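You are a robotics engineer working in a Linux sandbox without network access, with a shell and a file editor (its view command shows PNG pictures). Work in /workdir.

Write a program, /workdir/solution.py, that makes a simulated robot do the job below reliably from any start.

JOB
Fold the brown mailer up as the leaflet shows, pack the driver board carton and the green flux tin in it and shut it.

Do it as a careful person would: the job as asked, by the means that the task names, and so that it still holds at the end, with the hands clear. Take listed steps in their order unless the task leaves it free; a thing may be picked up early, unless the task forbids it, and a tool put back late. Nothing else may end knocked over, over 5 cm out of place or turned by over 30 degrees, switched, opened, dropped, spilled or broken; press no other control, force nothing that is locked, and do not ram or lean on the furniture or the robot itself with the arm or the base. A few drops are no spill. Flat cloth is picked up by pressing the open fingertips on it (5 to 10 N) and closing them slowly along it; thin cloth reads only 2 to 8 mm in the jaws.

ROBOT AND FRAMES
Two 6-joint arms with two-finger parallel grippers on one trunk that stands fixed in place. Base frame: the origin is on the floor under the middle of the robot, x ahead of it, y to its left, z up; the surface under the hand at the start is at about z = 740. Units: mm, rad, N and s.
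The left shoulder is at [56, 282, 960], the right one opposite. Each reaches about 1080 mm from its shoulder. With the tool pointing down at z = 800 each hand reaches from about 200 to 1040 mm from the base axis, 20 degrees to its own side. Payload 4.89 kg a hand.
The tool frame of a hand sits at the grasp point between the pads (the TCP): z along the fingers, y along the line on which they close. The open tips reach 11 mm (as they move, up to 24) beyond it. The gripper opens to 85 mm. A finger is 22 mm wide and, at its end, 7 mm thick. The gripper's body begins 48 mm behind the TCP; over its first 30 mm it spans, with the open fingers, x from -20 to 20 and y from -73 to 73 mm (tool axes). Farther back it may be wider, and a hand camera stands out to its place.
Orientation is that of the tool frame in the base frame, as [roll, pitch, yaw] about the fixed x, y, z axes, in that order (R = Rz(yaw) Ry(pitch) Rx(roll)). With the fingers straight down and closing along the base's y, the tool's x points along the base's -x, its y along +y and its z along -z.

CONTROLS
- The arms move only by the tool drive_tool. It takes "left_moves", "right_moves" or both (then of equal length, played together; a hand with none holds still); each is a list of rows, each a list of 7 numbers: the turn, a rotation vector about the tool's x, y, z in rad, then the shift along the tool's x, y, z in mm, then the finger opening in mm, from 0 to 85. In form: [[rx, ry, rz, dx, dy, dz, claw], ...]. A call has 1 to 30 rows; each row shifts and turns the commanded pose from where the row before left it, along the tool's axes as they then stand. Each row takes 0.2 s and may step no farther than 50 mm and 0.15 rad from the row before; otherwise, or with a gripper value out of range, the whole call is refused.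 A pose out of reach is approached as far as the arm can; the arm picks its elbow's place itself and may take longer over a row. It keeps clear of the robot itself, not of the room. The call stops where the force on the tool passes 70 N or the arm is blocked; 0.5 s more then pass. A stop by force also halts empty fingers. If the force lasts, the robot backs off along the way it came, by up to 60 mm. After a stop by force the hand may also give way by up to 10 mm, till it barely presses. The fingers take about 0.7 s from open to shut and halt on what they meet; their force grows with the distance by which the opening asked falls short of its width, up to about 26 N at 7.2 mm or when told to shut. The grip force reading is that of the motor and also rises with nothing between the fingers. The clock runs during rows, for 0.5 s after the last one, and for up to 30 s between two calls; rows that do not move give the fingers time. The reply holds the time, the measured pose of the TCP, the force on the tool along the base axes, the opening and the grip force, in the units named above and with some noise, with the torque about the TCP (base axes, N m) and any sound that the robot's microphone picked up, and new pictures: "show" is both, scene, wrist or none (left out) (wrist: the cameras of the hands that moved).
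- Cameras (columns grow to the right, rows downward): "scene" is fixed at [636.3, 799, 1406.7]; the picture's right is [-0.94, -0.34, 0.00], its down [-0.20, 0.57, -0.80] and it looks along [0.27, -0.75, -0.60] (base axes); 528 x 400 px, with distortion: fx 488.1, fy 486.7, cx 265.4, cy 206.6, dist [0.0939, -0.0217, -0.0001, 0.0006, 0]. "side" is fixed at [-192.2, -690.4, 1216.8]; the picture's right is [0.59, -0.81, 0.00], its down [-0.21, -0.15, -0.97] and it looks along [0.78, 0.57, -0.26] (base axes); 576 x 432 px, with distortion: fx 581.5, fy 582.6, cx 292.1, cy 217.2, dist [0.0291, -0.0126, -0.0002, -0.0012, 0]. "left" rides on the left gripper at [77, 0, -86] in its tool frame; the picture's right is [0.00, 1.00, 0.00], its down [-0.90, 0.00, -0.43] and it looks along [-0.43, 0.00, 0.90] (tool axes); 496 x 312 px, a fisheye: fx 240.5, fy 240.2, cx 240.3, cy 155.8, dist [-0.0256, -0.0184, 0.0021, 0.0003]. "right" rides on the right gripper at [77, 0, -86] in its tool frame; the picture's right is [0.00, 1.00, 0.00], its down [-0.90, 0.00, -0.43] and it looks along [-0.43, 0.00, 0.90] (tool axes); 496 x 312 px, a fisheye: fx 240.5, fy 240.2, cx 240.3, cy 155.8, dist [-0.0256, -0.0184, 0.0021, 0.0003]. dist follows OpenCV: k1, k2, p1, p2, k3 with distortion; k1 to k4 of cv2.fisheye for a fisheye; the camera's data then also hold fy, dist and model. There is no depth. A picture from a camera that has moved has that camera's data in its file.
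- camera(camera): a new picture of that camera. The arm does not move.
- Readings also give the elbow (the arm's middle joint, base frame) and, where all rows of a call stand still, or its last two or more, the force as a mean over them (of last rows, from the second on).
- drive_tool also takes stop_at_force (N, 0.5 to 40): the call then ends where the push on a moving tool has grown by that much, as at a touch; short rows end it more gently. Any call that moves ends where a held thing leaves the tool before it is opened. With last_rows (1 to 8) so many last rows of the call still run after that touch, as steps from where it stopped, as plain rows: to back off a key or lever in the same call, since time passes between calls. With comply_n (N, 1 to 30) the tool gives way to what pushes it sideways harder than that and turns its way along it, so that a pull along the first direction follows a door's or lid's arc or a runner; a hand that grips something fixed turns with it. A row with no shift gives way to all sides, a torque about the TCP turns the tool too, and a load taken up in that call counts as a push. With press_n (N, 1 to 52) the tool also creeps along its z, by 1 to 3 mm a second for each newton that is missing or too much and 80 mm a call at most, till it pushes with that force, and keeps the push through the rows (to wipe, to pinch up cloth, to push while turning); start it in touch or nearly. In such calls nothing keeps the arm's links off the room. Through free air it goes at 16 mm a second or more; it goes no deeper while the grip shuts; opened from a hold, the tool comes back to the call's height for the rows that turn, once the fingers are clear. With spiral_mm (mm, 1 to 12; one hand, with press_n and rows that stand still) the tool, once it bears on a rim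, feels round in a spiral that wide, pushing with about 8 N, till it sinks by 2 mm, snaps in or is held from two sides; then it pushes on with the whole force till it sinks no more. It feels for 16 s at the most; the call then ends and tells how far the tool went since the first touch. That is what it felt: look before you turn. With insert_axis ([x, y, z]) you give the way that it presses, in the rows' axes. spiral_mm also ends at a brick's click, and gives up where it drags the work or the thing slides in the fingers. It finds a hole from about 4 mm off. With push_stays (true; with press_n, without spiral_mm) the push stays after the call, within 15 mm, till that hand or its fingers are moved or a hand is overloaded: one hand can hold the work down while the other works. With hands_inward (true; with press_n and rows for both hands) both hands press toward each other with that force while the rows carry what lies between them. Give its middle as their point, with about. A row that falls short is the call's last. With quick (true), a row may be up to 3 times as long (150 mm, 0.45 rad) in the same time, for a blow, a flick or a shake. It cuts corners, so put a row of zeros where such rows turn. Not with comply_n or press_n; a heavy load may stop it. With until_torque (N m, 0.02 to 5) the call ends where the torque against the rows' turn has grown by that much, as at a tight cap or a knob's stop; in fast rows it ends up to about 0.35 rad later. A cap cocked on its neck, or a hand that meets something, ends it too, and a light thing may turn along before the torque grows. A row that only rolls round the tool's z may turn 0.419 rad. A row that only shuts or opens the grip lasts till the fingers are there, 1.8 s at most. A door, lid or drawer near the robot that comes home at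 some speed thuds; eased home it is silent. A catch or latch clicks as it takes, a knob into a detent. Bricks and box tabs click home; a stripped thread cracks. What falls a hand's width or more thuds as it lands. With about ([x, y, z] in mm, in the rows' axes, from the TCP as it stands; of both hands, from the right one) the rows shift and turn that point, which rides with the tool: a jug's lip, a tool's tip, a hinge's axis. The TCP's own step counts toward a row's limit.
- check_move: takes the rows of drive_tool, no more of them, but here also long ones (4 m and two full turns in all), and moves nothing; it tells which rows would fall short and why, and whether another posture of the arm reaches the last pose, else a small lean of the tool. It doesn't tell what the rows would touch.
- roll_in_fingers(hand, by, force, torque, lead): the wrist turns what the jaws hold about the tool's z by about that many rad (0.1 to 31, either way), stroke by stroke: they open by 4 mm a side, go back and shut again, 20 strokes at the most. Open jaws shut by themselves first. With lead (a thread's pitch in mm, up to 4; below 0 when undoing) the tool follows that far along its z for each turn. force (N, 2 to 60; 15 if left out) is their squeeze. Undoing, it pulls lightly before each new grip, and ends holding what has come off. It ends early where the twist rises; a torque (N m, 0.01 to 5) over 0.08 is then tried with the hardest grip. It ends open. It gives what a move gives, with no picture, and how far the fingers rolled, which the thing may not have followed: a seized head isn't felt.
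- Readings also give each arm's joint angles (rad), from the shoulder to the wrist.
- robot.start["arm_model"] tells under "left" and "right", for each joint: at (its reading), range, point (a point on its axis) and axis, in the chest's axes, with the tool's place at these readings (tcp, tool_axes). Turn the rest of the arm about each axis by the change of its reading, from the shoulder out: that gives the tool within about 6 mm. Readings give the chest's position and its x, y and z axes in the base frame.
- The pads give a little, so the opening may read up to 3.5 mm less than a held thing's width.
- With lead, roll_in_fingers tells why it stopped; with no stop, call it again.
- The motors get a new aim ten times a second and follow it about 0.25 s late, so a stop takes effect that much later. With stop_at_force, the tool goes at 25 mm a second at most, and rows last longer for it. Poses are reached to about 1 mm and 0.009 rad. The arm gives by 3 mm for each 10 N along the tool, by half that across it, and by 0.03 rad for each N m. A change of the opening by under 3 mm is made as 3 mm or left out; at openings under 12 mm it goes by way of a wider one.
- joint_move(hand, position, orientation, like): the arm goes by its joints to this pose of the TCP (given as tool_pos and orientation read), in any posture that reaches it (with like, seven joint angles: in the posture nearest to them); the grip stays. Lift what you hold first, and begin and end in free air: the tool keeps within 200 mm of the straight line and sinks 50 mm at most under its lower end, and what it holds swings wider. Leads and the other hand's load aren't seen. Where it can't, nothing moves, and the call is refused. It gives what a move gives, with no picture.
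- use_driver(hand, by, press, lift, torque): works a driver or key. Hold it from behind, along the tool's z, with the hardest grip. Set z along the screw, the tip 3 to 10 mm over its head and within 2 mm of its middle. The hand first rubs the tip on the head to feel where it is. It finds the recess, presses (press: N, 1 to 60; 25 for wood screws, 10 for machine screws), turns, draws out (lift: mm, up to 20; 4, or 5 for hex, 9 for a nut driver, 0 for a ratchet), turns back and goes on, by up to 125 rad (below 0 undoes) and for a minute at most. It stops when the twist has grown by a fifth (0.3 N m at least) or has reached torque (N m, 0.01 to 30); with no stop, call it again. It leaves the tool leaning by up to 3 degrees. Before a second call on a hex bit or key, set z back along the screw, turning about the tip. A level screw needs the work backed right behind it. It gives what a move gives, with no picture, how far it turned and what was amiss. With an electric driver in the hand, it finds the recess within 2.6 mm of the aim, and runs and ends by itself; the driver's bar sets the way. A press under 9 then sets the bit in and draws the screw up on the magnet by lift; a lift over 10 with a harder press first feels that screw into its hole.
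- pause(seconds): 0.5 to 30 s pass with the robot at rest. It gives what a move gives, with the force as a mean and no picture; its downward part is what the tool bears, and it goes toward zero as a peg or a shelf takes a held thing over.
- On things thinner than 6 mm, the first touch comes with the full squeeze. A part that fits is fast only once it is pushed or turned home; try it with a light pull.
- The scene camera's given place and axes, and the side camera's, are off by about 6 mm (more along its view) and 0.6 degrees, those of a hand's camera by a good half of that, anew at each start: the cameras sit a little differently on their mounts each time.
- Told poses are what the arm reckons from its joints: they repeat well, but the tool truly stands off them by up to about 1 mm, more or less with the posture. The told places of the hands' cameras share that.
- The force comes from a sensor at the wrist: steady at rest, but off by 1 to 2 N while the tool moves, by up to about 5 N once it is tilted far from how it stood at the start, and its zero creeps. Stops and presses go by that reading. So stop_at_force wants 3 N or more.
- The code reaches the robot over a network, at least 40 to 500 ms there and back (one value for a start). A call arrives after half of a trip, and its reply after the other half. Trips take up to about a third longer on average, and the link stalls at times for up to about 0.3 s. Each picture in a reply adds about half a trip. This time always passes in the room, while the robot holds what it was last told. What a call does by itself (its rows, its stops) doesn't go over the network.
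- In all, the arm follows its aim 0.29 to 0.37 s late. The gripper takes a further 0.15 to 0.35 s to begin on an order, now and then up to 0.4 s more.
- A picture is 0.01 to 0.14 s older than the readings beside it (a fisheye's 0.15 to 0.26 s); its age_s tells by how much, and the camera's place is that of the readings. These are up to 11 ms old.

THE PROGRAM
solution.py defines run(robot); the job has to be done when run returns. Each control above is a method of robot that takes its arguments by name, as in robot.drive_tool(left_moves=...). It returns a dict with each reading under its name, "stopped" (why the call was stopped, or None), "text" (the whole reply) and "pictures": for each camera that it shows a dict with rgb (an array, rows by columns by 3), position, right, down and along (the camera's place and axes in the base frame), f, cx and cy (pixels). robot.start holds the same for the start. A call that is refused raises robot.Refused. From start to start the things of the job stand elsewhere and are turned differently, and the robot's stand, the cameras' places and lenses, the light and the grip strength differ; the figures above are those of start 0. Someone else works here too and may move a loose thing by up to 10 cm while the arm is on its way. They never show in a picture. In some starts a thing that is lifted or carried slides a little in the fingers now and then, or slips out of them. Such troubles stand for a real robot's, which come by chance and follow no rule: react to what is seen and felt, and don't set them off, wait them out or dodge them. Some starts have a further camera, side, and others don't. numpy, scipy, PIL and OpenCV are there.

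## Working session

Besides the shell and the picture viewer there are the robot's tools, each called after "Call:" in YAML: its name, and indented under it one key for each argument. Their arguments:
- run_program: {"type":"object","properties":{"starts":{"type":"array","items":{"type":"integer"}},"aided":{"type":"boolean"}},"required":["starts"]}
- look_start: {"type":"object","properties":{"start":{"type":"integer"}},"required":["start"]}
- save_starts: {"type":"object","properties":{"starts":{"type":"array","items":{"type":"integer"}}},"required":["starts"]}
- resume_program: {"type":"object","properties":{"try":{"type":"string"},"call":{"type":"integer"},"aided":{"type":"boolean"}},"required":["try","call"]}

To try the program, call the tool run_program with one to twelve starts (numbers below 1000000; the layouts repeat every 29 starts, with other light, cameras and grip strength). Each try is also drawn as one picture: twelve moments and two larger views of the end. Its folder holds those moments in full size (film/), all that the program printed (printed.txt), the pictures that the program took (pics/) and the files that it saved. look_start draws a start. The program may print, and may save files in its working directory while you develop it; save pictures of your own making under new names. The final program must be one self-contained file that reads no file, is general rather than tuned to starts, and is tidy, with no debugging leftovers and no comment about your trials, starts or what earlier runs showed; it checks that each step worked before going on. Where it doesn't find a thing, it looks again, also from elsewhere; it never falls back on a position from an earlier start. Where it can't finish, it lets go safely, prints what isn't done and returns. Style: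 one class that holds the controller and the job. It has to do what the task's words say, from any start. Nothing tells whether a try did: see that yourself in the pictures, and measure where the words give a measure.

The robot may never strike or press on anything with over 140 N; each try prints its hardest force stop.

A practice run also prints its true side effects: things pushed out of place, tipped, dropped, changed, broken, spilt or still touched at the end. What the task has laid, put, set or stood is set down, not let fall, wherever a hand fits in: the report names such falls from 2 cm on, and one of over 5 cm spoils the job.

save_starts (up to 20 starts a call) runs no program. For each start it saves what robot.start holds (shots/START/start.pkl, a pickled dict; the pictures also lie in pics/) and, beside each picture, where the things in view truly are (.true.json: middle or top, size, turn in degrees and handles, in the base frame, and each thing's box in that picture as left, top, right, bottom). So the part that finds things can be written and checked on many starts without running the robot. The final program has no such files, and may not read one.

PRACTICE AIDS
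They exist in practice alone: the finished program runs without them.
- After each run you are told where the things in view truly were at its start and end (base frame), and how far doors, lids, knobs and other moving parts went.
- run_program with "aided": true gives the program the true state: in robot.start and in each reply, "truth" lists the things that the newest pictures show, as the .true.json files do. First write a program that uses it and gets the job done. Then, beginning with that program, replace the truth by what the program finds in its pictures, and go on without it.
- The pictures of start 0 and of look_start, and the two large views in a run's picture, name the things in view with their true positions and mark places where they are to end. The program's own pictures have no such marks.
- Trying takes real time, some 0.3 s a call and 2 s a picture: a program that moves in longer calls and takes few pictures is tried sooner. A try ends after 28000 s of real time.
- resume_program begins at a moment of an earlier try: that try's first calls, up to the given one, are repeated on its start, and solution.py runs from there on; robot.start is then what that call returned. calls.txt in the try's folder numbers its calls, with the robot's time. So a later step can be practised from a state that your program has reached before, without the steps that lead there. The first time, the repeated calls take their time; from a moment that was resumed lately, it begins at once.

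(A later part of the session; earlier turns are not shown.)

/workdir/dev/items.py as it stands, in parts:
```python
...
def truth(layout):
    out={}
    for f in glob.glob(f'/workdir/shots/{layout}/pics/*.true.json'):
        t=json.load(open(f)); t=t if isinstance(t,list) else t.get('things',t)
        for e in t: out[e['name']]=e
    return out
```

```bash
cd /workdir && cat src/d_look.py; cat tmp/t5.py
```

```text
    @staticmethod
    def mount_leeway():
        return {(hand, i): 3 if i < 3 else 0.35 for hand in SIDE for i in range(6)}

    def look(self, hand, place, target, camera_side):
        self.move(hand, camera_pose(place, target, camera_side), hold=3)
        return self.picture(hand)

    def look_from(self, hand, place, target, camera_side):
        """A picture from a place in the box frame."""
        return self.look(hand, self.point(*place), self.point(*target), self.box_axes() @ camera_side)

    def survey(self, aside=0):
        """Pictures of the whole work area, by both hands."""
        views = []
        for x in (670, 850):
            self.drive({hand: [camera_pose(vec(595, y + aside, 1180), vec(x, y + aside, TABLE_Z), -X)]
                        for hand, y in ((LEFT, 205), (RIGHT, -120))}, hold=3)
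            views += [self.picture(hand) for hand in SIDE]
        return views

    def find_things(self):
        """Finds the table's edge, the flat mailer, the carton and the tin."""
        views = []
        for aside in (0, -70, 70):
            views += self.survey(aside)
            self.search_mailer(views, (790, 150), 260, 180)
            self.items = {name: self.find_item(name, views, (820, 20), 340) for name in ITEM_WIDTH}
            if self.fit_mailer(views, POSE_LEEWAY) > 0.25 and self.find_edge(views) and all(self.items.values()):
                return views
        raise RuntimeError('the mailer, the carton, the tin or the edge of the table is not to be seen')

    def find_blank(self, middle):
        """Measures the pose of the flat mailer, which is expected about middle."""
        target = vec(middle[0] + 30, middle[1], TABLE_Z)
        self.drive({LEFT: [camera_pose(vec(min(target[0] - 60, 700), target[1], 1140), target, -X)],
                    RIGHT: [self.resting(RIGHT)]}, hold=3)
        views = [self.picture(LEFT)]
        self.search_mailer(views, middle, 160, 180)
        if self.fit_mailer(views, POSE_LEEWAY) < 0.4:
            self.find_things()

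    def calibrate(self):
        """Fits the cameras' mounts, the flat mailer's pose and the table's edge to views all round."""
        views = [self.look_from(hand, place, (0, 40, 0), side) for hand, place, side in (
            (LEFT, (70, 40, 380), X), (LEFT, (0, 20, 330), -Y), (LEFT, (-70, 40, 380), -X))]
        self.move(LEFT, self.resting(LEFT))
        views += [self.look_from(RIGHT, place, (20, 20, 0), side) for place, side in (
            ((130, -90, 310), -Y), ((200, 0, 310), X))]
        self.move(RIGHT, self.resting(RIGHT))
        if self.fit_mailer(views, {**POSE_LEEWAY, **self.mount_leeway()}) < 0.6 or not self.find_edge(views):
            raise RuntimeError('the mailer does not match its outline')

    def inspect(self, station, *creases):
        """Measures the mailer's pose and the given creases from one of four stations. Returns the view."""
        hand, place, *aim = {
            'above': (LEFT, (0, -120, 420), (0, 20, 60), -Y),
            'level': (LEFT, (-290, -20, 190), (0, 0, 50), Z),
            LEFT: (LEFT, (-200, -10, 330), (-60, 0, 30), -X),
            RIGHT: (RIGHT, (200, -10, 330), (60, 0, 30), X)}[station]
        for aside in (vec(0, 0, 0), vec(0, -30, 90)):
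            view = self.look_from(hand, place + aside, *aim)
            if self.fit_folds(view, creases):
                return view
        raise RuntimeError('the mailer is not to be seen')

    def fit_folds(self, view, creases):
        """Fits the pose and the creases to a view, the given ones at any angle. Tells if they match."""
        def cover(state):
            shape = np.zeros(view['known'].shape, np.uint8)
            for rim in panel_rims(state):
                fill(shape, project(view, rim[:, 0], state))
            change = sum(abs(state[crease] - expected[crease]) for crease in creases)
            return np.sum(cv2.dilate(shape, None) * (2 * view['card'] - view['known'])) - 3 * change

        expected = self.state
        fits = [(0.45, expected)]
        for anywhere in (False, True):
            self.state = dict(expected)
            if anywhere:
                self.search_mailer([view], self.point(0, 0, 0), 120, 32)
            for free in (POSE_LEEWAY, {**POSE_LEEWAY, **dict.fromkeys(LOOSE_CREASES, 2.5)}, POSE_LEEWAY):
                share = self.fit_mailer([view], free)
                variants = [{**self.state, crease: angle} for crease in creases for angle in range(-24, 103, 6)]
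                self.state = max([self.state, *variants], key=cover)
            fits.append((share, self.state))
            if share > 0.65:
                break
        self.state = max(fits, key=lambda fit: fit[0])[1]
        return self.state is not expected

    def confirm(self, station, tolerance, angles):
        """Checks in a picture that creases have not sprung back from their angles by over a tolerance."""
        self.state.update(angles)
        self.inspect(station, *angles)
        for crease, angle in angles.items():
            if self.state[crease] < angle - tolerance:
                raise RuntimeError(f'the {crease} has sprung back to {self.state[crease]:.0f} degrees')
            self.state[crease] = min(self.state[crease], angle)
import sys; sys.path.insert(0,'/workdir/dev')
from items import *
from multiprocessing import Pool
M={'new':load('/workdir/tmp/cand.py')}
if len(sys.argv)>1: M['old']=load('/workdir/tmp/cand_old.py')
T,Cn='green flux tin','driver board carton'
def one(f):
    cv2.setNumThreads(1); out=[]
    for ver,m in M.items():
        j=job(m); grp=[]
        for r in pickle.load(open(f,'rb')):
            kind=next((k for k in('survey','locate','contents','pick') if k in r['by'][:4]),None)
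            if not kind: continue
            j.state=r['state']; j.table_tint=r['tint']; j.reading.update(r['o']); j.robot.reply={'pictures':{r['cam']:r['pic']}}
            v=j.picture(r['cam']); views=[v]
            if kind=='survey':
                grp.append(v)
                if len(grp)<4: continue
                views,grp=grp,[]
            for name in (T,Cn) if ver=='new' else (T,):
                if name not in r['parts']: continue
                c=np.array(r['parts'][name]['centre']); box=np.linalg.norm(c[:2]-j.point(0,0,0)[:2])<70 and r['tag'].startswith('pack')
                if kind=='contents':
                    p,y,s=j.find_item(name,views,j.point(0,0,0),40,3 if ver=='new' else 20)
                    out.append((ver,name,'in box' if box else 'FALSE box',s,np.linalg.norm(p-c[:2]) if box else 0,f[14:-8])); continue
                if not box:
                    axis=v['position'][:2]-c[:2]
                    px=m.project(v,c[None,None],j.state)[0,0]
                    if kind=='pick' and np.linalg.norm(px-(240,110))>45: continue
                    if kind=='locate' and np.linalg.norm(px-(240,100))>45: continue
                    p,y,s=j.find_item(name,views,*(((820,20),340) if kind=='survey' else (c,120)))
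                    out.append((ver,name,kind,s,np.linalg.norm(p-c[:2]),f[14:-8]))
                hid=[]
                for w in views:
                    w=dict(w); a=np.linspace(0,6.28,20); rad=52 if name==Cn else 36
                    pts=np.concatenate([np.column_stack([c[0]+rad*np.cos(a),c[1]+rad*np.sin(a),a*0+z]) for z in(740,760)])
                    mask=np.zeros(w['known'].shape,np.uint8); m.fill(mask,cv2.convexHull(m.project(w,pts,j.state).astype(np.float32)))
                    for k in('green','white','blue','card'): w[k]=w[k]*(1-mask)
                    w['table']=np.where(mask,w['known'],w['table']); hid.append(w)
                p,y,s=j.find_item(name,hid,*(((820,20),340) if kind=='survey' else (c,230)))
                out.append((ver,name,'FALSE '+kind,s,0,f[14:-8]+str(p)))
    return out
with Pool(2) as p: R=sum(p.map(one,sorted(glob.glob('/workdir/runs/04[58]_*/rec.pkl')+glob.glob('/workdir/runs/050_*/rec.pkl'))),[])
for key in sorted({r[:3] for r in R}):
    a=[r for r in R if r[:3]==key]; s=np.array([r[3] for r in a]); e=np.array([r[4] for r in a])
    if 'FALSE' in key[2]: w=max(a,key=lambda r:r[3]); print(key[0],key[1][-6:],key[2],len(a),'max',np.sort(s)[-3:].round(2),w[5])
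    else: w=min(a,key=lambda r:r[3]); print(key[0],key[1][-6:],key[2],len(a),'min',np.sort(s)[:3].round(2),'err med/top',np.median(e).round(1),np.sort(e)[-3:].round(1),w[5])
```

```bash
cd /workdir && cat src/b_move.py; sed -n 1,300p src/e_job.py
```

```text
class MailerJob:
    """Drives the robot, keeps track of the mailer and does the job step by step."""

    def __init__(self, robot):
        self.robot = robot
        self.reading = robot.start
        self.shoulder = {hand: np.add(robot.start['chest position'], robot.start['arm_model'][hand]['point'][0])
                         for hand in SIDE}
        self.aim = {hand: (*self.measured(hand), OPEN) for hand in SIDE}
        self.off_aim = set()
        self.heard = ''
        self.holder = None
        self.taken = None
        self.at_edge = False
        self.state = dict.fromkeys([*POSE_LEEWAY, *PANELS, *self.mount_leeway()], 0.0)
        self.table_tint = {}
        self.edge = None
        self.items = {}

    # ---- moving ----

    def measured(self, hand):
        return (vec(*self.reading[f'{hand}_tool_pos']),
                Rotation.from_euler('xyz', self.reading[f'{hand}_orientation']).as_matrix())

    def gap(self, hand):
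        return self.reading[f'{hand}_finger_gap']

    def force(self, hand):
        return vec(*self.reading[f'{hand}_ft_force'])

    def drive(self, paths, step=40, hold=0, **options):
        """Drives the hands through their poses (TCP, tool axes, opening). Tells if a touch ended it."""
        track = plan_track({hand: [self.aim[hand], *poses] for hand, poses in paths.items()}, step)
        track += track[-1:] * hold
        while track:
            rows, track = track[:30], track[30:]
            moves = {f'{hand}_moves': rows_along([self.aim[hand], *(row[hand] for row in rows)]) for hand in paths}
            self.reading = self.robot.drive_tool(**moves, **options)
            self.heard += self.reading.get('heard') or ''
            stop, pressing = self.reading['stopped'], 'press_n' in options
            short = not pressing and any(np.linalg.norm(self.measured(hand)[0] - rows[-1][hand][0]) > 25
                                         for hand in paths)
            for hand in paths:
                unsure = stop or pressing or short or hand in self.off_aim
                self.aim[hand] = (*self.measured(hand), rows[-1][hand][2]) if unsure else rows[-1][hand]
            self.off_aim = self.off_aim | set(paths) if pressing or short else self.off_aim - set(paths)
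            if stop and 'left the tool' in stop:
                number = re.search(r'row (\d+)', stop)
                track = rows[int(number[1]) - 1 if number else -1:] + track
                return self.drive({hand: [row[hand] for row in track] for hand in paths}, step, **options)
            if stop and 'stop_at_force' in options:
                return True
            if stop or short:
                raise RuntimeError(stop or 'a pose is out of reach')
        return False

    def move(self, hand, *poses, **options):
        return self.drive({hand: poses}, **options)

    def press(self, hand, force, toward=-Z, hold=2, wipe=0.0):
        """Pushes along a direction of the box frame; the push stays until the hand moves."""
        axis = self.box_axes() @ unit(toward) @ self.aim[hand][1]
        self.move(hand, shifted(self.aim[hand], wipe), step=1.5, hold=hold, press_n=force, push_stays=True,
                  insert_axis=axis.tolist())

    def box_axes(self):
        return rot(Z, self.state['yaw'])

    def point(self, *xyz):
        """A point of the box frame in the base frame."""
        return vec(self.state['x'], self.state['y'], TABLE_Z) + self.box_axes() @ xyz

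    def at(self, tip, axes, gap=0):
        """The pose that puts the fingertips at a point, with point and axes in the box frame."""
        axes = self.box_axes() @ axes
        return self.point(*tip) - axes[:, 2] * tip_length(gap), axes, gap

    def resting(self, hand):
        """Where a hand waits: in front of the table, and beside the mailer once that is at its edge."""
        if not self.at_edge:
            return vec(560, 100 - SIDE[hand] * 300, 910), rot(Z, FOLD_YAW) @ lean(SIDE[hand] * 15, -15), 0
        return self.at((SIDE[hand] * 190, -70, 180), lean(SIDE[hand] * 30, -12))

    def withdraw(self, hand):
        """Lets go, backs out along the fingers and goes to wait beside the mailer."""
        if self.gap(hand) > 1.5 and self.aim[hand][2] == 0:
            self.move(hand, shifted(self.aim[hand], gap=min(self.gap(hand) + 26, OPEN)), hold=3)
        if hand == self.holder:
            self.holder = None
        if self.aim[hand][0][2] < TABLE_Z + 230:
            self.move(hand, shifted(self.aim[hand], -60 * self.aim[hand][1][:, 2] + 25 * Z))
        rise = max(0, TABLE_Z + 130 - self.aim[hand][0][2])
        self.move(hand, shifted(self.aim[hand], rise * Z), self.resting(hand))

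    def let_go(self):
        if self.holder:
            self.withdraw(self.holder)

    def stands(self, side):
        return self.state[f'{side} outer wall'] > 75

    def steady(self, hand):
        """Has one hand hold the mailer: by its side wall once that stands, before that by its floor."""
        if self.holder == hand:
            return
        self.let_go()
        self.holder, k = hand, SIDE[hand]
        if not self.stands(hand):
            self.pin(hand, k * 30, 0, lean(k * 45, -4))
            return
        axes = lean(0, -26)
        self.move(hand, self.at((k * 89.5, -47, 110), axes, 45), self.at((k * 89.5, -9, 29), axes, 45))
        self.move(hand, self.at((k * 89.5, -9, 24), axes), hold=3)
        if not 5 < self.gap(hand) < 16:
            raise RuntimeError(f'the {hand} wall is not between the fingers')

    def pin(self, hand, x, y, axes, force=30, heights=(70, 15, 0), step=40):
        """Presses the mailer onto the table with the shut fingertips."""
        level = CARD + standoff(axes, Z) + 1.5
        self.move(hand, *(self.at((x, y, level + z), axes) for z in heights), step=step)
        self.press(hand, force)

    # ---- the carton and the tin ----

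    def clearance(self, views, middle, reach, ignore=None):
        """A function that tells how far points about middle are from other things on the table."""
        top = self.top_view(views, middle, reach, 3)
        flat = top['table'] if self.at_edge else top['table'] + top['card']
        taken = (top['known'] - flat > 0.5) & (top['grid'][..., 0] > self.edge)
        if ignore:
            taken &= np.linalg.norm(top['grid'] - self.items[ignore][0], axis=2) > ITEM_RADIUS[ignore] + 14
        taken = cv2.morphologyEx(taken.astype(np.uint8), cv2.MORPH_OPEN, np.ones((3, 3), np.uint8))
        distance = 3 * np.minimum(cv2.distanceTransform(1 - taken, cv2.DIST_L2, 5), 100)
        return lambda points: sample(distance, (points - top['grid'][0, 0])[None, :, ::-1] / 3)[0]

    @staticmethod
    def grip_pose(name, place, heading, tilt, gap):
        """The pose of a hand round an item, leaning toward heading, as its camera does."""
        axes = rot(Z, heading + 90) @ lean(0, -tilt)
        tip = vec(*place, TABLE_Z + 3 + 11 * cos_sin(tilt)[1])
        return tip - axes[:, 2] * tip_length(ITEM_WIDTH[name]), axes, gap

    def choose_grip(self, name, place, yaw, room):
        """The best hand, heading and lean within reach; the grip that suits packing comes first."""
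        choices = []
        for hand in SIDE:
            homeward = np.degrees(np.arctan2(*(self.shoulder[hand][:2] - place)[::-1]))
            for heading in yaw + np.arange(0, 360, 180 if name == CARTON else 15):
                c, s = cos_sin(heading)
                swing = abs(wrap(heading - homeward))
                for tilt in (PACK_LEAN, 29, 36):
                    tcp, axes, _ = self.grip_pose(name, place, heading, tilt, OPEN)
                    spare = REACH - np.linalg.norm(tcp + 110 * Z - 242 * axes[:, 2] - self.shoulder[hand])
                    low_parts = [(0, -62), (0, -48), (0, 48), (0, 62), *([(125, 0)] if tilt > PACK_LEAN else [])]
                    crowding = max(0, 30 - room(place + vec(*low_parts) @ [[c, s], [-s, c]]).min())
                    cost = 100 * (hand == LEFT) + 3 * tilt + 2 * crowding + swing / 8 + 2 * max(0, 25 - spare)
                    if spare > 0 and swing < 110:
                        choices.append((cost, hand, heading, tilt))
        if not choices:
            raise RuntimeError(f'the {name} is out of reach')
        return min(choices)[1:]

    def locate(self, name):
        """Looks for an item where it was last, then over the whole table. Returns the views."""
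        place = vec(*self.items[name][0], TABLE_Z)
        views = [self.look(RIGHT, vec(min(place[0] - 110, 740), min(place[1] - 50, 0), 1090), place, -X)]
        found = self.find_item(name, views, place, 130)
        for aside in (0, -70, 70):
            if not found:
                views = self.survey(aside)
                found = self.find_item(name, views, (820, 20), 340)
                self.move(LEFT, self.resting(LEFT))
        if not found:
            raise RuntimeError(f'the {name} is not to be seen')
        self.items[name] = found
        return views

    def pick(self, name):
        """Lifts an item off the table. Returns the hand and its lean."""
        views = self.locate(name)
        if name == CARTON and np.linalg.norm(self.items[TIN][0] - self.items[CARTON][0]) < 80:
            self.park(TIN, views)
            views = self.locate(name)
        room = self.clearance(views, self.items[name][0], 220, name)
        hand, heading, tilt = self.choose_grip(name, *self.items[name], room)
        self.move(OTHER[hand], self.resting(OTHER[hand]))
        place, yaw = self.items[name]
        self.move(hand, shifted(self.grip_pose(name, place, heading, tilt, OPEN), 110 * Z), hold=3)
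        found = self.find_item(name, [self.picture(hand)], place, 120)
        self.items[name] = found or self.items[name]
        if not found or np.linalg.norm(found[0] - place) > 25:
            raise RuntimeError(f'the {name} has moved')
        grip = self.grip_pose(name, found[0], heading + wrap(found[1] - yaw, 180), tilt, ITEM_WIDTH[name] + 26)
        self.move(hand, shifted(grip, 60 * Z), shifted(grip, 26 * Z))
        if self.move(hand, grip, step=5, stop_at_force=8):
            raise RuntimeError(f'something is in the way of the {name}')
        self.move(hand, shifted(grip, gap=0), hold=3)
        self.check_grip(hand, name)
        self.taken = hand, shifted(grip, gap=0)
        self.move(hand, shifted(grip, 75 * Z, 0), step=20)
        self.check_grip(hand, name)
        return hand, tilt

    def check_grip(self, hand, name):
        if abs(self.gap(hand) - ITEM_WIDTH[name] + 2) > 6:
            raise RuntimeError(f'the {name} is not in the fingers')

    def set_down(self, hand, pose):
        """Lowers what is held toward a pose until it touches, and lets go."""
        self.move(hand, shifted(pose, -3 * Z), step=4, stop_at_force=5)
        self.move(hand, shifted(self.aim[hand], gap=min(self.gap(hand) + 13, OPEN)), hold=3)
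        self.taken = None

    def put_back(self):
        """Returns what is still in the fingers to where it was taken from."""
        (hand, pose), self.taken = self.taken, None
        if self.gap(hand) > 10:
            rise = max(0, pose[0][2] + 85 - self.aim[hand][0][2])
            self.move(hand, shifted(self.aim[hand], rise * Z), shifted(pose, 85 * Z), shifted(pose, 22 * Z), step=25)
            self.set_down(hand, pose)

    def in_the_way(self, places, radius, margin=0):
        """Which places lie in the flat mailer's way to the table's edge, or in the right arm's."""
        x, y = (np.atleast_2d(places) - (self.edge, FOLD_Y)).T
        by_the_arm = np.any([(x < depth + margin) & (y > -width - margin)
                             for depth, width in ((55, 420), (190, 285), (250, 180))], axis=0)
        if self.at_edge:
            return by_the_arm
        turn = wrap(FOLD_YAW - self.state['yaw'])
        hubs = [self.point(0, 20, 0)[:2], self.blank_goal(turn), self.blank_goal(turn), self.blank_goal(0)]
        stations = np.column_stack([hubs, self.state['yaw'] + vec(0, 0, turn, turn)])
        swept = []
        for a, b in zip(stations, stations[1:]):
            for *hub, yaw in np.linspace(a, b, 20):
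                middle = hub - 20 * rot(Z, yaw)[:2, 1]
                swept += panel_rims(dict(self.state, x=middle[0], y=middle[1], yaw=yaw))
        distance, _ = KDTree(np.concatenate(swept)[:, 0, :2]).query(np.atleast_2d(places))
        return by_the_arm | (distance < radius + 15 + margin)

    def park(self, name, views):
        """Puts an item on a free spot where the right hand can take it for packing."""
        middle = vec(self.edge + 230, FOLD_Y - 310)
        spots = middle + np.mgrid[-100:91:10, -130:141:10].reshape(2, -1).T
        room = self.clearance(views, middle, 240, name)
        cost = np.linalg.norm(spots - middle, axis=1) + 5 * np.maximum(90 - room(spots), 0)
        spot = spots[np.argmin(cost + 1000 * self.in_the_way(spots, ITEM_RADIUS[name], 15))]
        hand, tilt = self.pick(name)
        homeward = np.degrees(np.arctan2(*(self.shoulder[RIGHT][:2] - spot)[::-1]))
        pose = self.grip_pose(name, spot, homeward if hand == RIGHT else 180, tilt, 0)
        self.move(hand, shifted(pose, 75 * Z), shifted(pose, 22 * Z), step=25)
        self.items[name] = (spot, homeward)
        self.check_grip(hand, name)
        self.set_down(hand, pose)
        self.move(hand, shifted(self.aim[hand], 130 * Z))

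    def clear_the_way(self):
        """Finds the things, and parks those items that are in the way."""
        for _ in range(5):
            views = self.find_things()
            names = [name for name, (place, _) in self.items.items() if self.in_the_way(place, ITEM_RADIUS[name])[0]]
            if not names:
                return
            self.park(names[0], views)
        raise RuntimeError('the way is not clear')

    def contents(self):
        """Looks into the box. Returns the x, in the box frame, of each item that lies in it."""
        view, middle, inside = self.inspect('above'), self.point(0, 0, 0), {}
        self.move(LEFT, self.resting(LEFT))
        for name in ITEM_WIDTH:
            found = self.find_item(name, [view], middle, 40, CARD)
            x, y, _ = vec(*(found[0] - middle[:2]), 0) @ self.box_axes() if found else np.full(3, np.inf)
            if abs(x) < 68 and abs(y) < 38:
                inside[name] = x
        return inside

    def pack(self, name):
        """Sets an item on the free side of the box's floor, tilted so that the hand clears the wall."""
        inside = self.contents()
        if name in inside:
            return
        views = self.locate(name)
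        room = self.clearance(views, self.items[name][0], 220, name)
        if self.choose_grip(name, *self.items[name], room)[::2] != (RIGHT, PACK_LEAN):
            self.park(name, views)
        if self.pick(name) != (RIGHT, PACK_LEAN):
            raise RuntimeError(f'the {name} cannot be taken so that it goes into the box')
        k = 1 if sum(inside.values()) < 0 else -1
        spot, tilt = k * PACK_X, rot(Y, -k * PACK_TILT)

        def over(x, y, z):
            tip = tilt @ vec(0, 0, 3 + 11 * cos_sin(PACK_LEAN)[1])
            low = CARD + ITEM_WIDTH[name] / 2 * cos_sin(PACK_TILT)[1]
            return shifted(self.at(tip + (x, y, low + z), tilt @ lean(0, -PACK_LEAN), ITEM_WIDTH[name]), gap=0)

        self.move(RIGHT, over(180, -50, 80), over(spot, -45, 75), over(spot, -9, 68), step=25)
        self.check_grip(RIGHT, name)
        if self.move(RIGHT, over(spot, -8, 55), over(spot, 0, 25), step=5, stop_at_force=8):
            raise RuntimeError(f'the {name} does not go into the box')
        self.set_down(RIGHT, over(spot, 0, 0))
        way_out = [over(spot, 0, 20), over(spot, -12, 65), over(spot, -50, 110)]
        self.move(RIGHT, *(shifted(pose, gap=self.aim[RIGHT][2]) for pose in way_out), self.resting(RIGHT))
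        if name not in self.contents():
            raise RuntimeError(f'the {name} is not in the box')

    # ---- the flat mailer ----

    def blank_goal(self, turn):
        """Where the flat mailer's middle is to go: a place with room to turn, then the table's edge."""
        return vec(self.edge + 150, FOLD_Y + 25) if abs(turn) > 20 else vec(self.edge + 69, FOLD_Y + 5)

    def slide_blank(self, slack):
        """Drags the flat mailer with the fingertips until its front wall overhangs the table's edge.

        The card slips under the fingers, and follows them by about two thirds.
        """
        follows = 0.65
        for _ in range(12):
            turn = wrap(FOLD_YAW - self.state['yaw'])
            hub = self.point(0, 20, 0)[:2]
            shift = self.blank_goal(turn) - hub
            if np.all(np.abs([turn, *shift]) < slack * vec(0.5, 1, 3)):
                return
            travel = shift / follows
            if np.linalg.norm(shift) > 30:
                shift, travel = vec(shift, travel) * min(1, 130 / np.linalg.norm(shift))
                strokes = {LEFT: [hub + (shift - travel) / 2, hub + (shift + travel) / 2]}
            else:
                sweep = np.clip(turn / follows, -100, 100)
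                travel *= min(1, 20 / (np.linalg.norm(travel) + 0.1))
                strokes = {hand: [hub + travel * (t + 0.3) - k * 110 * vec(*cos_sin(90 + sweep * t))
                                  for t in np.linspace(-0.5, 0.5, int(abs(sweep) / 8) + 2)] for hand, k in SIDE.items()}
            self.stroke(strokes)
            self.find_blank(hub + shift)
        raise RuntimeError('the mailer does not slide into place')

    def stroke(self, strokes):
        """Draws the shut fingertips along lines on the flat mailer, pressed on with about 10 N."""
        def on_card(hand, place, height):
            axes = rot(Z, FOLD_YAW) @ lean(SIDE[hand] * 15, -15)
            tip = vec(*place, TABLE_Z + CARD / 2 + standoff(axes, Z) + height)
            return tip - axes[:, 2] * tip_length(0), axes, 0

        self.drive({hand: [on_card(hand, line[0], z) for z in (60, 8)] for hand, line in strokes.items()}, hold=2)
        unloaded = {hand: self.force(hand)[2] for hand in strokes}
        self.drive({hand: [on_card(hand, line[0], -5)] for hand, line in strokes.items()}, step=5, hold=2)
        height = {hand: -5 + 0.3 * (self.force(hand)[2] - unloaded[hand] - 10) for hand in strokes}
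        self.drive({hand: [on_card(hand, place, height[hand]) for place in line] for hand, line in strokes.items()},
                   step=8, hold=1)
        self.drive({hand: [on_card(hand, line[-1], 50)] for hand, line in strokes.items()})

    def place_blank(self):
        self.find_blank(self.point(0, 20, 0))
        self.slide_blank(slack=12)
        self.calibrate()
        self.slide_blank(slack=3)
        self.at_edge = True

    # ---- folding ----

    def on_back_wall(self, angle, radius=44, x=35, to_x=-18, off=0):
        axes = lean(to_x, np.interp(angle, [90, 125, 160], [30, 14, 0]), 90)
        y, z = on_arc(angle, radius, standoff(axes, vec(0, *on_arc(angle, 0, 1))) + off)
        return self.at((x, 56.5 + y, 1.5 + z), axes)

    def round_the_lid(self):
        """The left hand's way from the back of the upright wall to above the mailer."""
        return [self.on_back_wall(90, off=18), self.on_back_wall(90, 110, off=45),
                self.at((-130, 155, 230), lean(-30, 10, 70)), self.at((-130, 70, 300), lean(-20, 0, 40))]

    def raise_back_wall(self):
        """The right hand tips the lid up over the table's edge; the left gets under it and folds it over."""
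        def under_lid(angle):
            y, z = on_arc(angle, 190, np.interp(angle, [15, 40, 100], [44, 29, 15]))
            return self.at((-58, 56.5 + y, 1.5 + z), slant(180, 55, vec(0, *cos_sin(min(1.2 * angle, 90)))))

        self.slide_blank(slack=8)
        beside, low, on_wall = slant(180, 55, Y), slant(-73, 66, -Z), self.on_back_wall
        self.drive({LEFT: [self.at((-150, 150, 120), lean(-35, 0, 80)), self.at((-105, 243, 70), beside),
                           self.at((-100, 243, 17), beside)],
                    RIGHT: [self.at((110, -120, 150), slant(-60, 35, -Y)), self.at((30, -95, 60), low),
                            self.at((30, -95, 16), low)]})
        self.move(RIGHT, self.at((30, -95, -7), low), step=6)
        self.move(LEFT, self.at((-58, 243, 17), beside), step=15)
        self.move(RIGHT, self.at((30, -95, 25), low), step=14)
        self.pin(RIGHT, 76, -23, low, heights=(28, 0), step=14)
        self.move(LEFT, *map(under_lid, range(20, 91, 7)))
        self.move(LEFT, *map(under_lid, np.linspace(97, 132, 5)),
                  on_wall(130, 150, -30, -28), on_wall(128, 100, 0, -20), on_wall(126), step=25)
        self.move(LEFT, *map(on_wall, np.linspace(131, 150, 5)), hold=5)
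        self.move(LEFT, on_wall(125), on_wall(100, off=5), *self.round_the_lid())
        self.move(RIGHT, shifted(self.aim[RIGHT], 35 * Z))
        self.move(RIGHT, self.at((150, -70, 90), lean(35, -35)), self.resting(RIGHT))
        self.confirm('above', 18, {'back wall': 73})

    def crease_back_wall(self):
        """Presses the back wall nearly flat, so that it springs back to square."""
        on_wall = self.on_back_wall
        self.pin(RIGHT, 152, -20, lean(45, -4), 35)
        self.move(LEFT, *self.round_the_lid()[::-1])
        self.move(LEFT, *map(on_wall, np.linspace(95, 155, 9)), step=15)
        self.move(LEFT, on_wall(155, off=-11), step=4, hold=26)
        self.move(LEFT, on_wall(150, off=3), on_wall(125), on_wall(100, off=5), *self.round_the_lid())
        self.withdraw(RIGHT)
        self.state.update({'left back ear': -13, 'right back ear': -13})
        self.confirm('above', 5, {'back wall': 88})

    def fold_front_wall(self):
        """The right hand comes up under the overhanging wall while the left holds the floor down."""
        def on_wall(angle, off=0):
            axes = lean(np.interp(angle, [60, 150], [8, 25]), np.interp(angle, [0, 60, 150], [-65, -58, -5]))
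            normal = vec(0, *on_arc(angle, 0, 1)) * (1, -1, 1)
            y, z = on_arc(angle, 42, standoff(axes, normal) + off + np.interp(angle, [0, 30], [8, 0]))
            return self.at((55, -56.5 - y, 1.5 + z), axes)

        self.slide_blank(slack=15)
        axes, low = lean(-12, -23), lean(30, -55)
        below = [self.at((120, -135, 50), low), self.at((100, -135, -22), low), on_wall(0, 4)]
        self.drive({LEFT: [self.at((-80, -50, 190), axes)], RIGHT: below})
        self.pin(LEFT, -65, 31, axes, 35)
        self.move(RIGHT, *map(on_wall, np.linspace(5, 154, 18)))
```

```bash
cd /workdir && sed -n 300,600p src/e_job.py; cat dev/items.py; grep -n "def find_item" -A40 tmp/c_see_v3.py
```

```text
        self.move(RIGHT, *map(on_wall, np.linspace(5, 154, 18)))
        self.move(RIGHT, on_wall(154, -11), step=4, hold=26)
        self.move(RIGHT, on_wall(150, 3), on_wall(125), on_wall(100, 3), on_wall(85, 20),
                  self.at((90, -110, 85), lean(25, -40)), self.resting(RIGHT))
        self.move(LEFT, self.at((-68, 5, 80), axes), self.at((-80, -40, 190), axes))
        self.state.update({'left front ear': -21, 'right front ear': -21})
        self.confirm('above', 14, {'front wall': 88})

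    def carry(self, hand, overhang):
        """Slides the held mailer, squarely, until its middle is so far from the table's edge."""
        tcp, axes, gap = self.aim[hand]
        tcp, axes = (tcp - self.point(0, 0, 0)) @ self.box_axes(), self.box_axes().T @ axes
        self.state.update(x=self.edge + overhang, y=FOLD_Y - 5, yaw=FOLD_YAW)
        self.move(hand, (self.point(*tcp), self.box_axes() @ axes, gap), step=12)

    def pull_to_edge(self, slack=5):
        """Draws the mailer by its front wall to where the side walls overhang the table's edge."""
        for _ in range(3):
            off = [self.state['x'] - self.edge - 26, self.state['y'] - FOLD_Y, wrap(self.state['yaw'] - FOLD_YAW)]
            if np.all(np.abs(off) < slack * vec(1, 7, 0.7)):
                return
            self.let_go()
            axes, clear = lean(-15, 0, -90), self.at((-60, -40, 130), lean(-25, -4, -30), 50)
            self.move(LEFT, clear, self.at((-30, -60, 90), axes, 50), self.at((-30, -60, 30), axes, 50))
            self.move(LEFT, self.at((-30, -57, 30), axes), hold=3)
            self.carry(LEFT, 26)
            self.move(LEFT, shifted(self.aim[LEFT], gap=30), hold=3)
            self.move(LEFT, self.at((-30, -57, 90), axes, 30), shifted(clear, gap=30))
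            self.inspect('above')
        raise RuntimeError('the mailer does not come to the edge of the table')

    def fold_ears(self, hand):
        """Folds in the front and back ear on one side, well past square, as they spring back."""
        k = SIDE[hand]
        self.steady(OTHER[hand])
        for end in (-1, 1):
            def on_ear(angle, off=0, radius=38, z=16):
                axes = lean(k * 50, end * np.interp(angle, [0, 90], [15, 0]))
                normal = vec(*on_arc(angle, 0, 1), 0) * (k, -end, 0)
                x, y = on_arc(angle, radius, standoff(axes, normal) + off)
                return self.at((k * (90 + x), end * (58 - y), z), axes)

            self.move(hand, on_ear(-45, 10, 85, 70), on_ear(-45, 10, 75), on_ear(-45, 8))
            self.move(hand, *map(on_ear, np.linspace(-35, 156, 16)), hold=10)
            self.move(hand, *map(on_ear, np.linspace(137, 60, 5)), on_ear(60, 25, 38, 30), on_ear(60, 60, 38, 70))
        self.move(hand, self.resting(hand))
        self.confirm(hand, 40, {f'{hand} front ear': 84, f'{hand} back ear': 84})
        self.move(hand, self.resting(hand))

    def square_walls(self, hand):
        """Nudges the front and back wall upright; leaning out, their ears would prop the side wall up."""
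        k = SIDE[hand]
        for end in (-1, 1):
            def outside(x, off, z=42):
                axes = lean(k * 48, end * 22)
                return self.at((k * x, end * (56.5 + standoff(axes, end * Y) + off), z), axes)

            self.move(hand, outside(160, 25, 110), outside(74, 20), outside(74, 8))
            self.move(hand, outside(74, -4), outside(74, -4), outside(74, 6), step=3)
            self.move(hand, outside(74, 20), outside(160, 25, 110))

    def on_side_wall(self, hand, x, z, outward=5, y=-20):
        k = SIDE[hand]
        return self.at((k * x, y, z), lean(k * outward, -3, k * 90))

    def roll_side_wall(self, hand):
        """Lifts a flat side wall by its overhanging corner, rolls it over the ears and rubs its tabs home."""
        k, on_wall = SIDE[hand], partial(self.on_side_wall, hand)

        def under(angle, off=0, radius=106):
            axes = lean(k * np.interp(angle, [0, 45, 95], [58, 55, 30]), -5, k * np.interp(angle, [35, 95], [0, 90]))
            nx, nz = on_arc(angle, 0, 1)
            x, z = on_arc(angle, radius, standoff(axes, vec(k * nx, 0, nz)) + off + np.interp(angle, [0, 40], [9, 0]))
            y = np.interp(angle, [15, 45], [self.edge - 21 - self.point(k * (93 + radius), 0, 0)[0], -38])
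            return self.at((k * (93 + x), y, 1.5 + z), axes)

        def over(angle):
            outward = np.interp(angle, [0, 90, 140], [30, 15, 0])
            nx, nz = on_arc(90 + angle, 0, 1)
            x, z = on_arc(90 + angle, np.interp(angle, [0, 60, 120], [48, 44, 53]),
                          standoff(lean(outward, -3, 90), vec(nx, 0, nz)))
            return on_wall(np.interp(angle, [0, 90, 180], [93, 89, 86.1]) + x, 59.7 + z, outward,
                           np.interp(angle, [0, 120], [-36, -20]))

        beside = under(0, 5, 146)
        self.move(hand, shifted(beside, 90 * Z), beside)
        self.move(hand, under(0, 5), *map(under, np.linspace(0, 90, 12)), step=20)
        self.move(hand, *map(over, np.linspace(10, 135, 12)),
                  on_wall(47, 18, -14, -12), on_wall(55, 10, -14, -8), step=15)
        if not self.stands(OTHER[hand]):
            self.press(OTHER[hand], 45)
        self.move(hand, on_wall(76, 16, -14, -8), step=4)
        self.press(hand, 22, (k, 0, 0.2), hold=8)
        self.press(hand, 20, k * X, hold=8, wipe=-10 * Z)
        self.move(hand, on_wall(40, 25, -14, -8))

    def pinch_side_wall(self, hand):
        """Takes a side wall that has sprung half open between the fingers, and folds it down again.

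        Where the tabs jam on the floor, the inner finger alone pushes them on.
        """
        k = SIDE[hand]

        def astride(outside, tilt, gap):
            """The outer finger's tip at outside (x, z), and the wrist tilted outward."""
            c, s = cos_sin(tilt)
            x, z = vec(*outside) + gap / 2 * vec(-c, s)
            return self.at((k * x, -10, z), lean(k * tilt, -5), gap)

        def lifting(angle):
            return astride(vec(93, 1.5) + on_arc(angle, 35, CARD / 2), np.interp(angle, [40, 90], [62, 38]),
                           np.interp(angle, [60, 90], [OPEN, 68]))

        def curling(angle):
            c, s = cos_sin(angle)
            outside = vec(94, np.interp(angle, [0, 45, 85], [36, 30, 22]))
            span = vec(86 - 42 * c - 1.5 * s, 59.7 - 42 * s + 1.5 * c + 7 * c) - outside
            return astride(outside, max(0, np.degrees(np.arctan2(span[1], -span[0]))), np.linalg.norm(span))

        self.move(hand, astride((195, 110), 62, OPEN), astride((195, 16), 62, OPEN))
        self.move(hand, *map(lifting, np.linspace(26, 90, 11)), step=12)
        self.move(hand, *map(curling, np.linspace(0, 80, 12)), astride((94.5, 26), 0, 10), step=6)
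        self.move(hand, shifted(self.aim[hand], gap=0), hold=3)
        if self.gap(hand) > 13:
            self.move(hand, astride((128, 22), 0, 36), astride((136, 26), 0, 36), step=2, hold=3)
            self.move(hand, astride((94.5, 28), 0, 10), astride((89.5, 26), 0, 0), step=2, hold=3)
        self.move(hand, shifted(self.aim[hand], -12 * Z), step=2, hold=2)
        self.move(hand, shifted(self.aim[hand], gap=40), hold=3)
        self.move(hand, shifted(self.aim[hand], 70 * Z))

    def fold_side_wall(self, hand):
        """Folds a double side wall and presses on its top until the tabs click home."""
        self.pull_to_edge(slack=8)
        k, on_wall = SIDE[hand], partial(self.on_side_wall, hand)
        creases = [f'{hand} {name}' for name in ('outer wall', 'wall top', 'inner wall')]
        fold = self.pinch_side_wall if self.state[creases[2]] > 25 else self.roll_side_wall
        self.steady(OTHER[hand])
        if not self.stands(OTHER[hand]):
            self.square_walls(hand)
        self.state.update(zip(creases, (39, 32, 53)))
        fold(hand)
        self.move(hand, on_wall(55, 75, y=-8), on_wall(80, 72, y=-6), on_wall(80, 64, y=-6), step=20)
        self.press(hand, 28, hold=8)
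        self.move(hand, on_wall(80, 105, y=-6))
        self.move(hand, self.at((k * 130, -30, 140), lean(k * 20, -5, k * 45)), self.resting(hand))
        if 'click' not in self.heard:
            raise RuntimeError(f'the tabs of the {hand} wall did not click home')
        self.heard = ''
        self.state.update(zip(creases, (90, 93, 87)))
        self.state.update(dict.fromkeys(['front wall', 'back wall', f'{hand} front ear', f'{hand} back ear'], 89))
        if not self.stands(OTHER[hand]):
            self.let_go()
        self.inspect('above')

    def fold_flap(self):
        """Pinches the tuck flap from the side and creases it, the lid leaning back a little."""
        self.steady(RIGHT)
        upright = lean(-45, 0, 90)

        def on_flap(angle, gap=0, out=0):
            lid = rot(X, -np.interp(angle, [40, 105], [0, 13]))
            flap = lid @ rot(X, angle)
            tip = vec(0, 57.5, 59.5) + 109.5 * lid[:, 2] + flap @ (vec(-48, 0, 24) - upright[:, 2] * out)
            return shifted(self.at(tip, flap @ upright), gap=gap)

        self.move(LEFT, self.at((-150, -20, 230), lean(-35, 0), 40), on_flap(0, 40, 70), on_flap(0, 40))
        self.move(LEFT, on_flap(0), hold=3)
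        self.move(LEFT, *map(on_flap, np.linspace(7, 105, 15)), hold=10)
        self.move(LEFT, *map(on_flap, np.linspace(98, 60, 7)), on_flap(58, 24), hold=3)
        self.move(LEFT, on_flap(58, 24, 70), self.at((-150, -50, 260), lean(-30, -10, 30)))
        self.confirm('above', 20, {'flap': 56})

    def fold_wing(self, hand):
        k = SIDE[hand]
        self.steady(OTHER[hand])

        def on_wing(angle, off=0, radius=32, z=87):
            axes = lean(k * np.interp(angle, [90, 170], [55, 35]), np.interp(angle, [0, 90, 170], [15, -10, -42]))
            normal = vec(*on_arc(angle, 0, 1), 0) * (k, -1, 0)
            x, y = on_arc(angle, radius, standoff(axes, normal) + off)
            return self.at((k * (82 + x), 58 - y, z), axes)

        self.move(hand, self.resting(hand), on_wing(40, 30, 110, 170), on_wing(0, 15, 85), on_wing(0, 10))
        self.move(hand, *map(on_wing, np.linspace(0, 168, 17)), on_wing(168, -8), hold=15)
        self.move(hand, *map(on_wing, np.linspace(158, 80, 7)), on_wing(80, 50), self.resting(hand))
        self.confirm(hand, 25, {f'{hand} wing': 98})
        self.move(hand, self.resting(hand))

    def push_onto_table(self):
        self.steady(LEFT)
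        self.carry(LEFT, 100)
        self.withdraw(LEFT)

    def shut_lid(self):
        """The left hand's two fingers curl the flap, lower the lid and tuck it in; the right holds the box."""
        def fingers(front, back):
            span = back - front
            slope = np.degrees(np.arctan2(span[2], span[1]))
            return self.at((front + back) / 2, lean(0, -slope, -90), np.linalg.norm(span))

        def astride(rise, curl=120, slack=0):
            """One finger on the flap and one on the lid, which rises at an angle from its crease."""
            (c, s), (flap_c, flap_s) = cos_sin(rise), cos_sin(rise - curl)
            crease, normal = vec(0, 57, 59.5), vec(0, s, c)
            front = crease + vec(0, -109.5 * c - 35 * flap_c + 1.5 * flap_s + np.clip(37 * flap_s, 0, 7.5),
                                 109.5 * s + 35 * flap_s + 1.5 * flap_c)
            toward = vec(0, *cos_sin(np.interp(rise, [22, 60, 90], [26, 8, 0])))
            return fingers(front, front + toward * (1.5 + slack - (front - crease) @ normal) / (toward @ normal))

        ledge = lean(25, 0, 90)
        self.move(RIGHT, self.at((170, -20, 130), lean(35, -10, 30)), self.at((125, -20, 120), ledge),
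                  self.at((99, 0, 75), ledge), self.at((99, 0, 62), ledge))
        self.press(RIGHT, 25)
        rise, tucked = 90 - self.state['lid'], fingers(vec(0, -56, 72), vec(0, -15, 84))
        start = astride(rise, 45, 12) if rise > 20 else shifted(tucked, 30 * Z)
        self.move(LEFT, self.at((-60, -40, 270), lean(-15, 0, -60), start[2]), shifted(start, 30 * Z), start)
        if rise > 20:
            unloaded = self.force(LEFT)
            self.move(LEFT, *(astride(rise, curl, np.interp(curl, [45, 90, 120], [12, 8, 1]))
                              for curl in np.linspace(52, 120, 10)))
            self.move(LEFT, *(astride(angle) for angle in np.r_[86:49:-4, 47:31:-3, 30:19:-2] if angle < rise),
                      step=5, hold=2)
            if np.linalg.norm(self.force(LEFT) - unloaded) > 10:
                raise RuntimeError('the flap has caught on the front wall')
        self.move(LEFT, tucked, fingers(vec(0, -68, 66), vec(0, -19, 74)),
                  fingers(vec(0, -74, 45), vec(0, -25, 53)), step=4, hold=10)
        self.move(LEFT, fingers(vec(0, -74, 68), vec(0, -25, 76)), fingers(vec(0, -90, 108), vec(0, -41, 116)), step=6)
        self.withdraw(RIGHT)
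        self.move(LEFT, self.resting(LEFT))
        self.confirm('level', 6, {'lid': 90, 'flap': 90})
        self.move(LEFT, self.resting(LEFT))

    # ---- the job ----

    def clear_hands(self):
        """Puts back what is carried and takes both hands away."""
        if self.taken:
            with suppress(RuntimeError, self.robot.Refused):
                self.put_back()
        for hand in sorted(SIDE, key=lambda hand: hand == self.holder):
            with suppress(RuntimeError, self.robot.Refused):
                self.withdraw(hand)

    def attempt(self, step, *arguments):
        """Does a step; after a mishap it clears the hands, looks at the mailer and does it again."""
        for tries in range(1, TRIES + 1):
            try:
                if tries > 1 and self.at_edge:
                    self.inspect('above', *LOOSE_CREASES)
                    self.move(LEFT, self.resting(LEFT))
                return step(*arguments)
            except (RuntimeError, self.robot.Refused) as trouble:
                self.clear_hands()
                if tries == TRIES:
                    raise
                print(f'Trying again, as {trouble}.')

    def steps(self):
        return [
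            ('clear the way', self.clear_the_way),
            ('bring the mailer to the edge of the table', self.place_blank),
            ('raise the back wall', self.raise_back_wall),
            ('crease the back wall', self.crease_back_wall),
            ('fold the front wall', self.fold_front_wall),
            ('let the side walls overhang', self.pull_to_edge),
            ('fold the right ears', self.fold_ears, RIGHT),
            ('fold the right wall', self.fold_side_wall, RIGHT),
            ('fold the left ears', self.fold_ears, LEFT),
            ('fold the left wall', self.fold_side_wall, LEFT),
            ('fold the tuck flap', self.fold_flap),
            ('fold the left wing', self.fold_wing, LEFT),
            ('fold the right wing', self.fold_wing, RIGHT),
            ('push the box onto the table', self.push_onto_table),
            (f'pack the {CARTON}', self.pack, CARTON),
            (f'pack the {TIN}', self.pack, TIN),
            ('shut the lid', self.shut_lid)]

    def run(self):
        steps = self.steps()
        while steps:
            try:
                self.attempt(*steps[0][1:])
            except (RuntimeError, self.robot.Refused) as trouble:
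                print(f'Stopped, as {trouble}. Not done: {", ".join(step[0] for step in steps)}.')
                return
            steps.pop(0)
        print('The mailer is folded, packed and shut.')


def run(robot):
    MailerJob(robot).run()
import sys,json,glob,os,re,importlib.util,numpy as np,cv2,pickle
from scipy.spatial.transform import Rotation
def load(path):
    sp=importlib.util.spec_from_file_location('m',path); m=importlib.util.module_from_spec(sp); sp.loader.exec_module(m); return m
START=pickle.load(open('/workdir/shots/0/start.pkl','rb'))
class Rb:
    start=START
    def camera(s,camera): return s.reply
def job(m):
    r=Rb(); j=m.MailerJob(r); j.reading=dict(START); return j
def view(j,f):
    hand=f[:-4].split('_')[-1]; p=json.load(open(f[:-4]+'.json')); p={k:(np.array(v) if isinstance(v,list) else v) for k,v in p.items()}
    p['rgb']=cv2.imread(f)[:,:,::-1].copy()
    C=np.column_stack([p['right'],p['down'],p['along']]); T=np.array([[0,1,0],[-.9026,0,-.4305],[-.4305,0,.9026]]).T
    R=C@T.T; u,_,vt=np.linalg.svd(R); R=u@vt
    j.reading[hand+'_tool_pos']=p['position']-R@[77,0,-86]; j.reading[hand+'_orientation']=Rotation.from_matrix(R).as_euler('xyz'); j.reading[hand+'_finger_gap']=85
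    o='left' if hand=='right' else 'right'; j.reading[o+'_tool_pos']=[0,0,3000]; j.reading[o+'_orientation']=[0,0,0]
    j.robot.reply={'pictures':{hand:p}}
    return j.picture(hand)
def truth(layout):
    out={}
    for f in glob.glob(f'/workdir/shots/{layout}/pics/*.true.json'):
        t=json.load(open(f)); t=t if isinstance(t,list) else t.get('things',t)
        for e in t: out[e['name']]=e
    return out
170:    def find_item(self, name, views, middle, reach, height=ITEM_HEIGHT):
171-        """The place and yaw of the carton or the tin within reach of middle, or None."""
172-        def match(views, middle, reach, step, yaws):
173-            top = self.top_view(views, middle, reach + 50, step, height)
174-            span = np.arange(-54, 55, step)
175-            gx, gy = np.meshgrid(span, span, indexing='ij')
176-
177-            def carton(yaw):
178-                c, s = cos_sin(yaw)
179-                along, across = gx * c + gy * s, gy * c - gx * s
180-                top_face = (np.abs(along) < 39) & (np.abs(across) < 24)
181-                around = (np.abs(along) < 46) & (np.abs(across) < 31)
182-                band = top_face & (across > 10)
183-                return [4.0 * band - around, 1.5 * (top_face & ~band) - 0.75 * around, -1.0 * top_face]
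184-
185-            def tin(_):
186-                radius = np.hypot(gx, gy)
187-                return [2.0 * (radius < 25.5) - (radius < 38)]
188-
189-            if name == CARTON:
190-                score, pixel, yaw = best_match([top['blue'], top['white'], top['card']], carton, yaws)
191-            else:
192-                score, pixel, yaw = best_match([top['green']], tin, [0])
193-            return score, top['grid'][pixel], yaw, views
194-
195-        by_hand = [[view for view in views if view['hand'] == hand] for hand in SIDE]
196-        _, place, yaw, views = max((match(group, middle, reach, 3, range(0, 360, 8)) for group in by_hand if group),
197-                                   key=lambda result: result[0])
198-        score, place, yaw, _ = match(views, place, 10, 1, yaw + np.arange(-8, 9, 2))
199-        return (place, yaw) if score > 0.5 else None
```

```bash
cd /workdir && python3 - <<'P'
import sys; sys.path.insert(0,'dev')
from items import *
P=[]
for l in range(29):
    t=truth(l)
    if not t: continue
    for n in('green flux tin','driver board carton'):
        if n in t:
            e=t[n]; c=e.get('middle') or e.get('top') or e.get('centre'); P.append((n[-3:],l,*np.round(c[:2])))
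for n in('tin','ton'):
    a=np.array([p[2:] for p in P if p[0]==n]); print(n,len(a),a.min(0),a.max(0),'max dist',np.linalg.norm(a-(820,20),axis=1).max().round())
t=truth(28)
for k,e in t.items(): print(k,{a:b for a,b in e.items() if a in('middle','top','size')})
P
nproc; ls runs | tail -30 | tr '\n' ' '
```

```text
tin 29 [ 628. -271.] [1008.   34.] max dist 307.0
ton 29 [ 638. -244.] [952.  95.] max dist 271.0
brown mailer {'size': [186.0, 113.0, 3.0]}
driver board carton {'size': [78.0, 48.0, 17.0]}
brown mailer inside {'top': [728.0, 263.0, 743.0], 'size': [142.0, 86.0]}
green flux tin {'size': [51.0, 51.0, 17.0]}
duster {}
brown mailer right lid wing {}
brown mailer lid {}
brown mailer right back ear {}
brown mailer tuck flap {}
brown mailer back wall {}
green wax stick {'size': [27.0, 27.0, 70.0]}
blue polishing block {'size': [22.0, 40.0, 52.0]}
brown mailer right outer wall {}
brown mailer right wall top {}
brown mailer right inner wall {}
brown mailer left lid wing {}
2
051_start1033 052_start3 053_start3 054_start3 055_start3 056_start3 057_start2030 057_start2033 057_start2036 057_start2039 057_start2043 057_start2044 057_start2047 057_start2049 057_start2051 057_start2052 057_start2054 057_start2058 058_start3016 058_start3021 058_start3025 058_start3030 058_start3036 058_start3039 058_start3040 058_start3041 058_start3042 058_start3043 058_start3044 058_start3073 
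```

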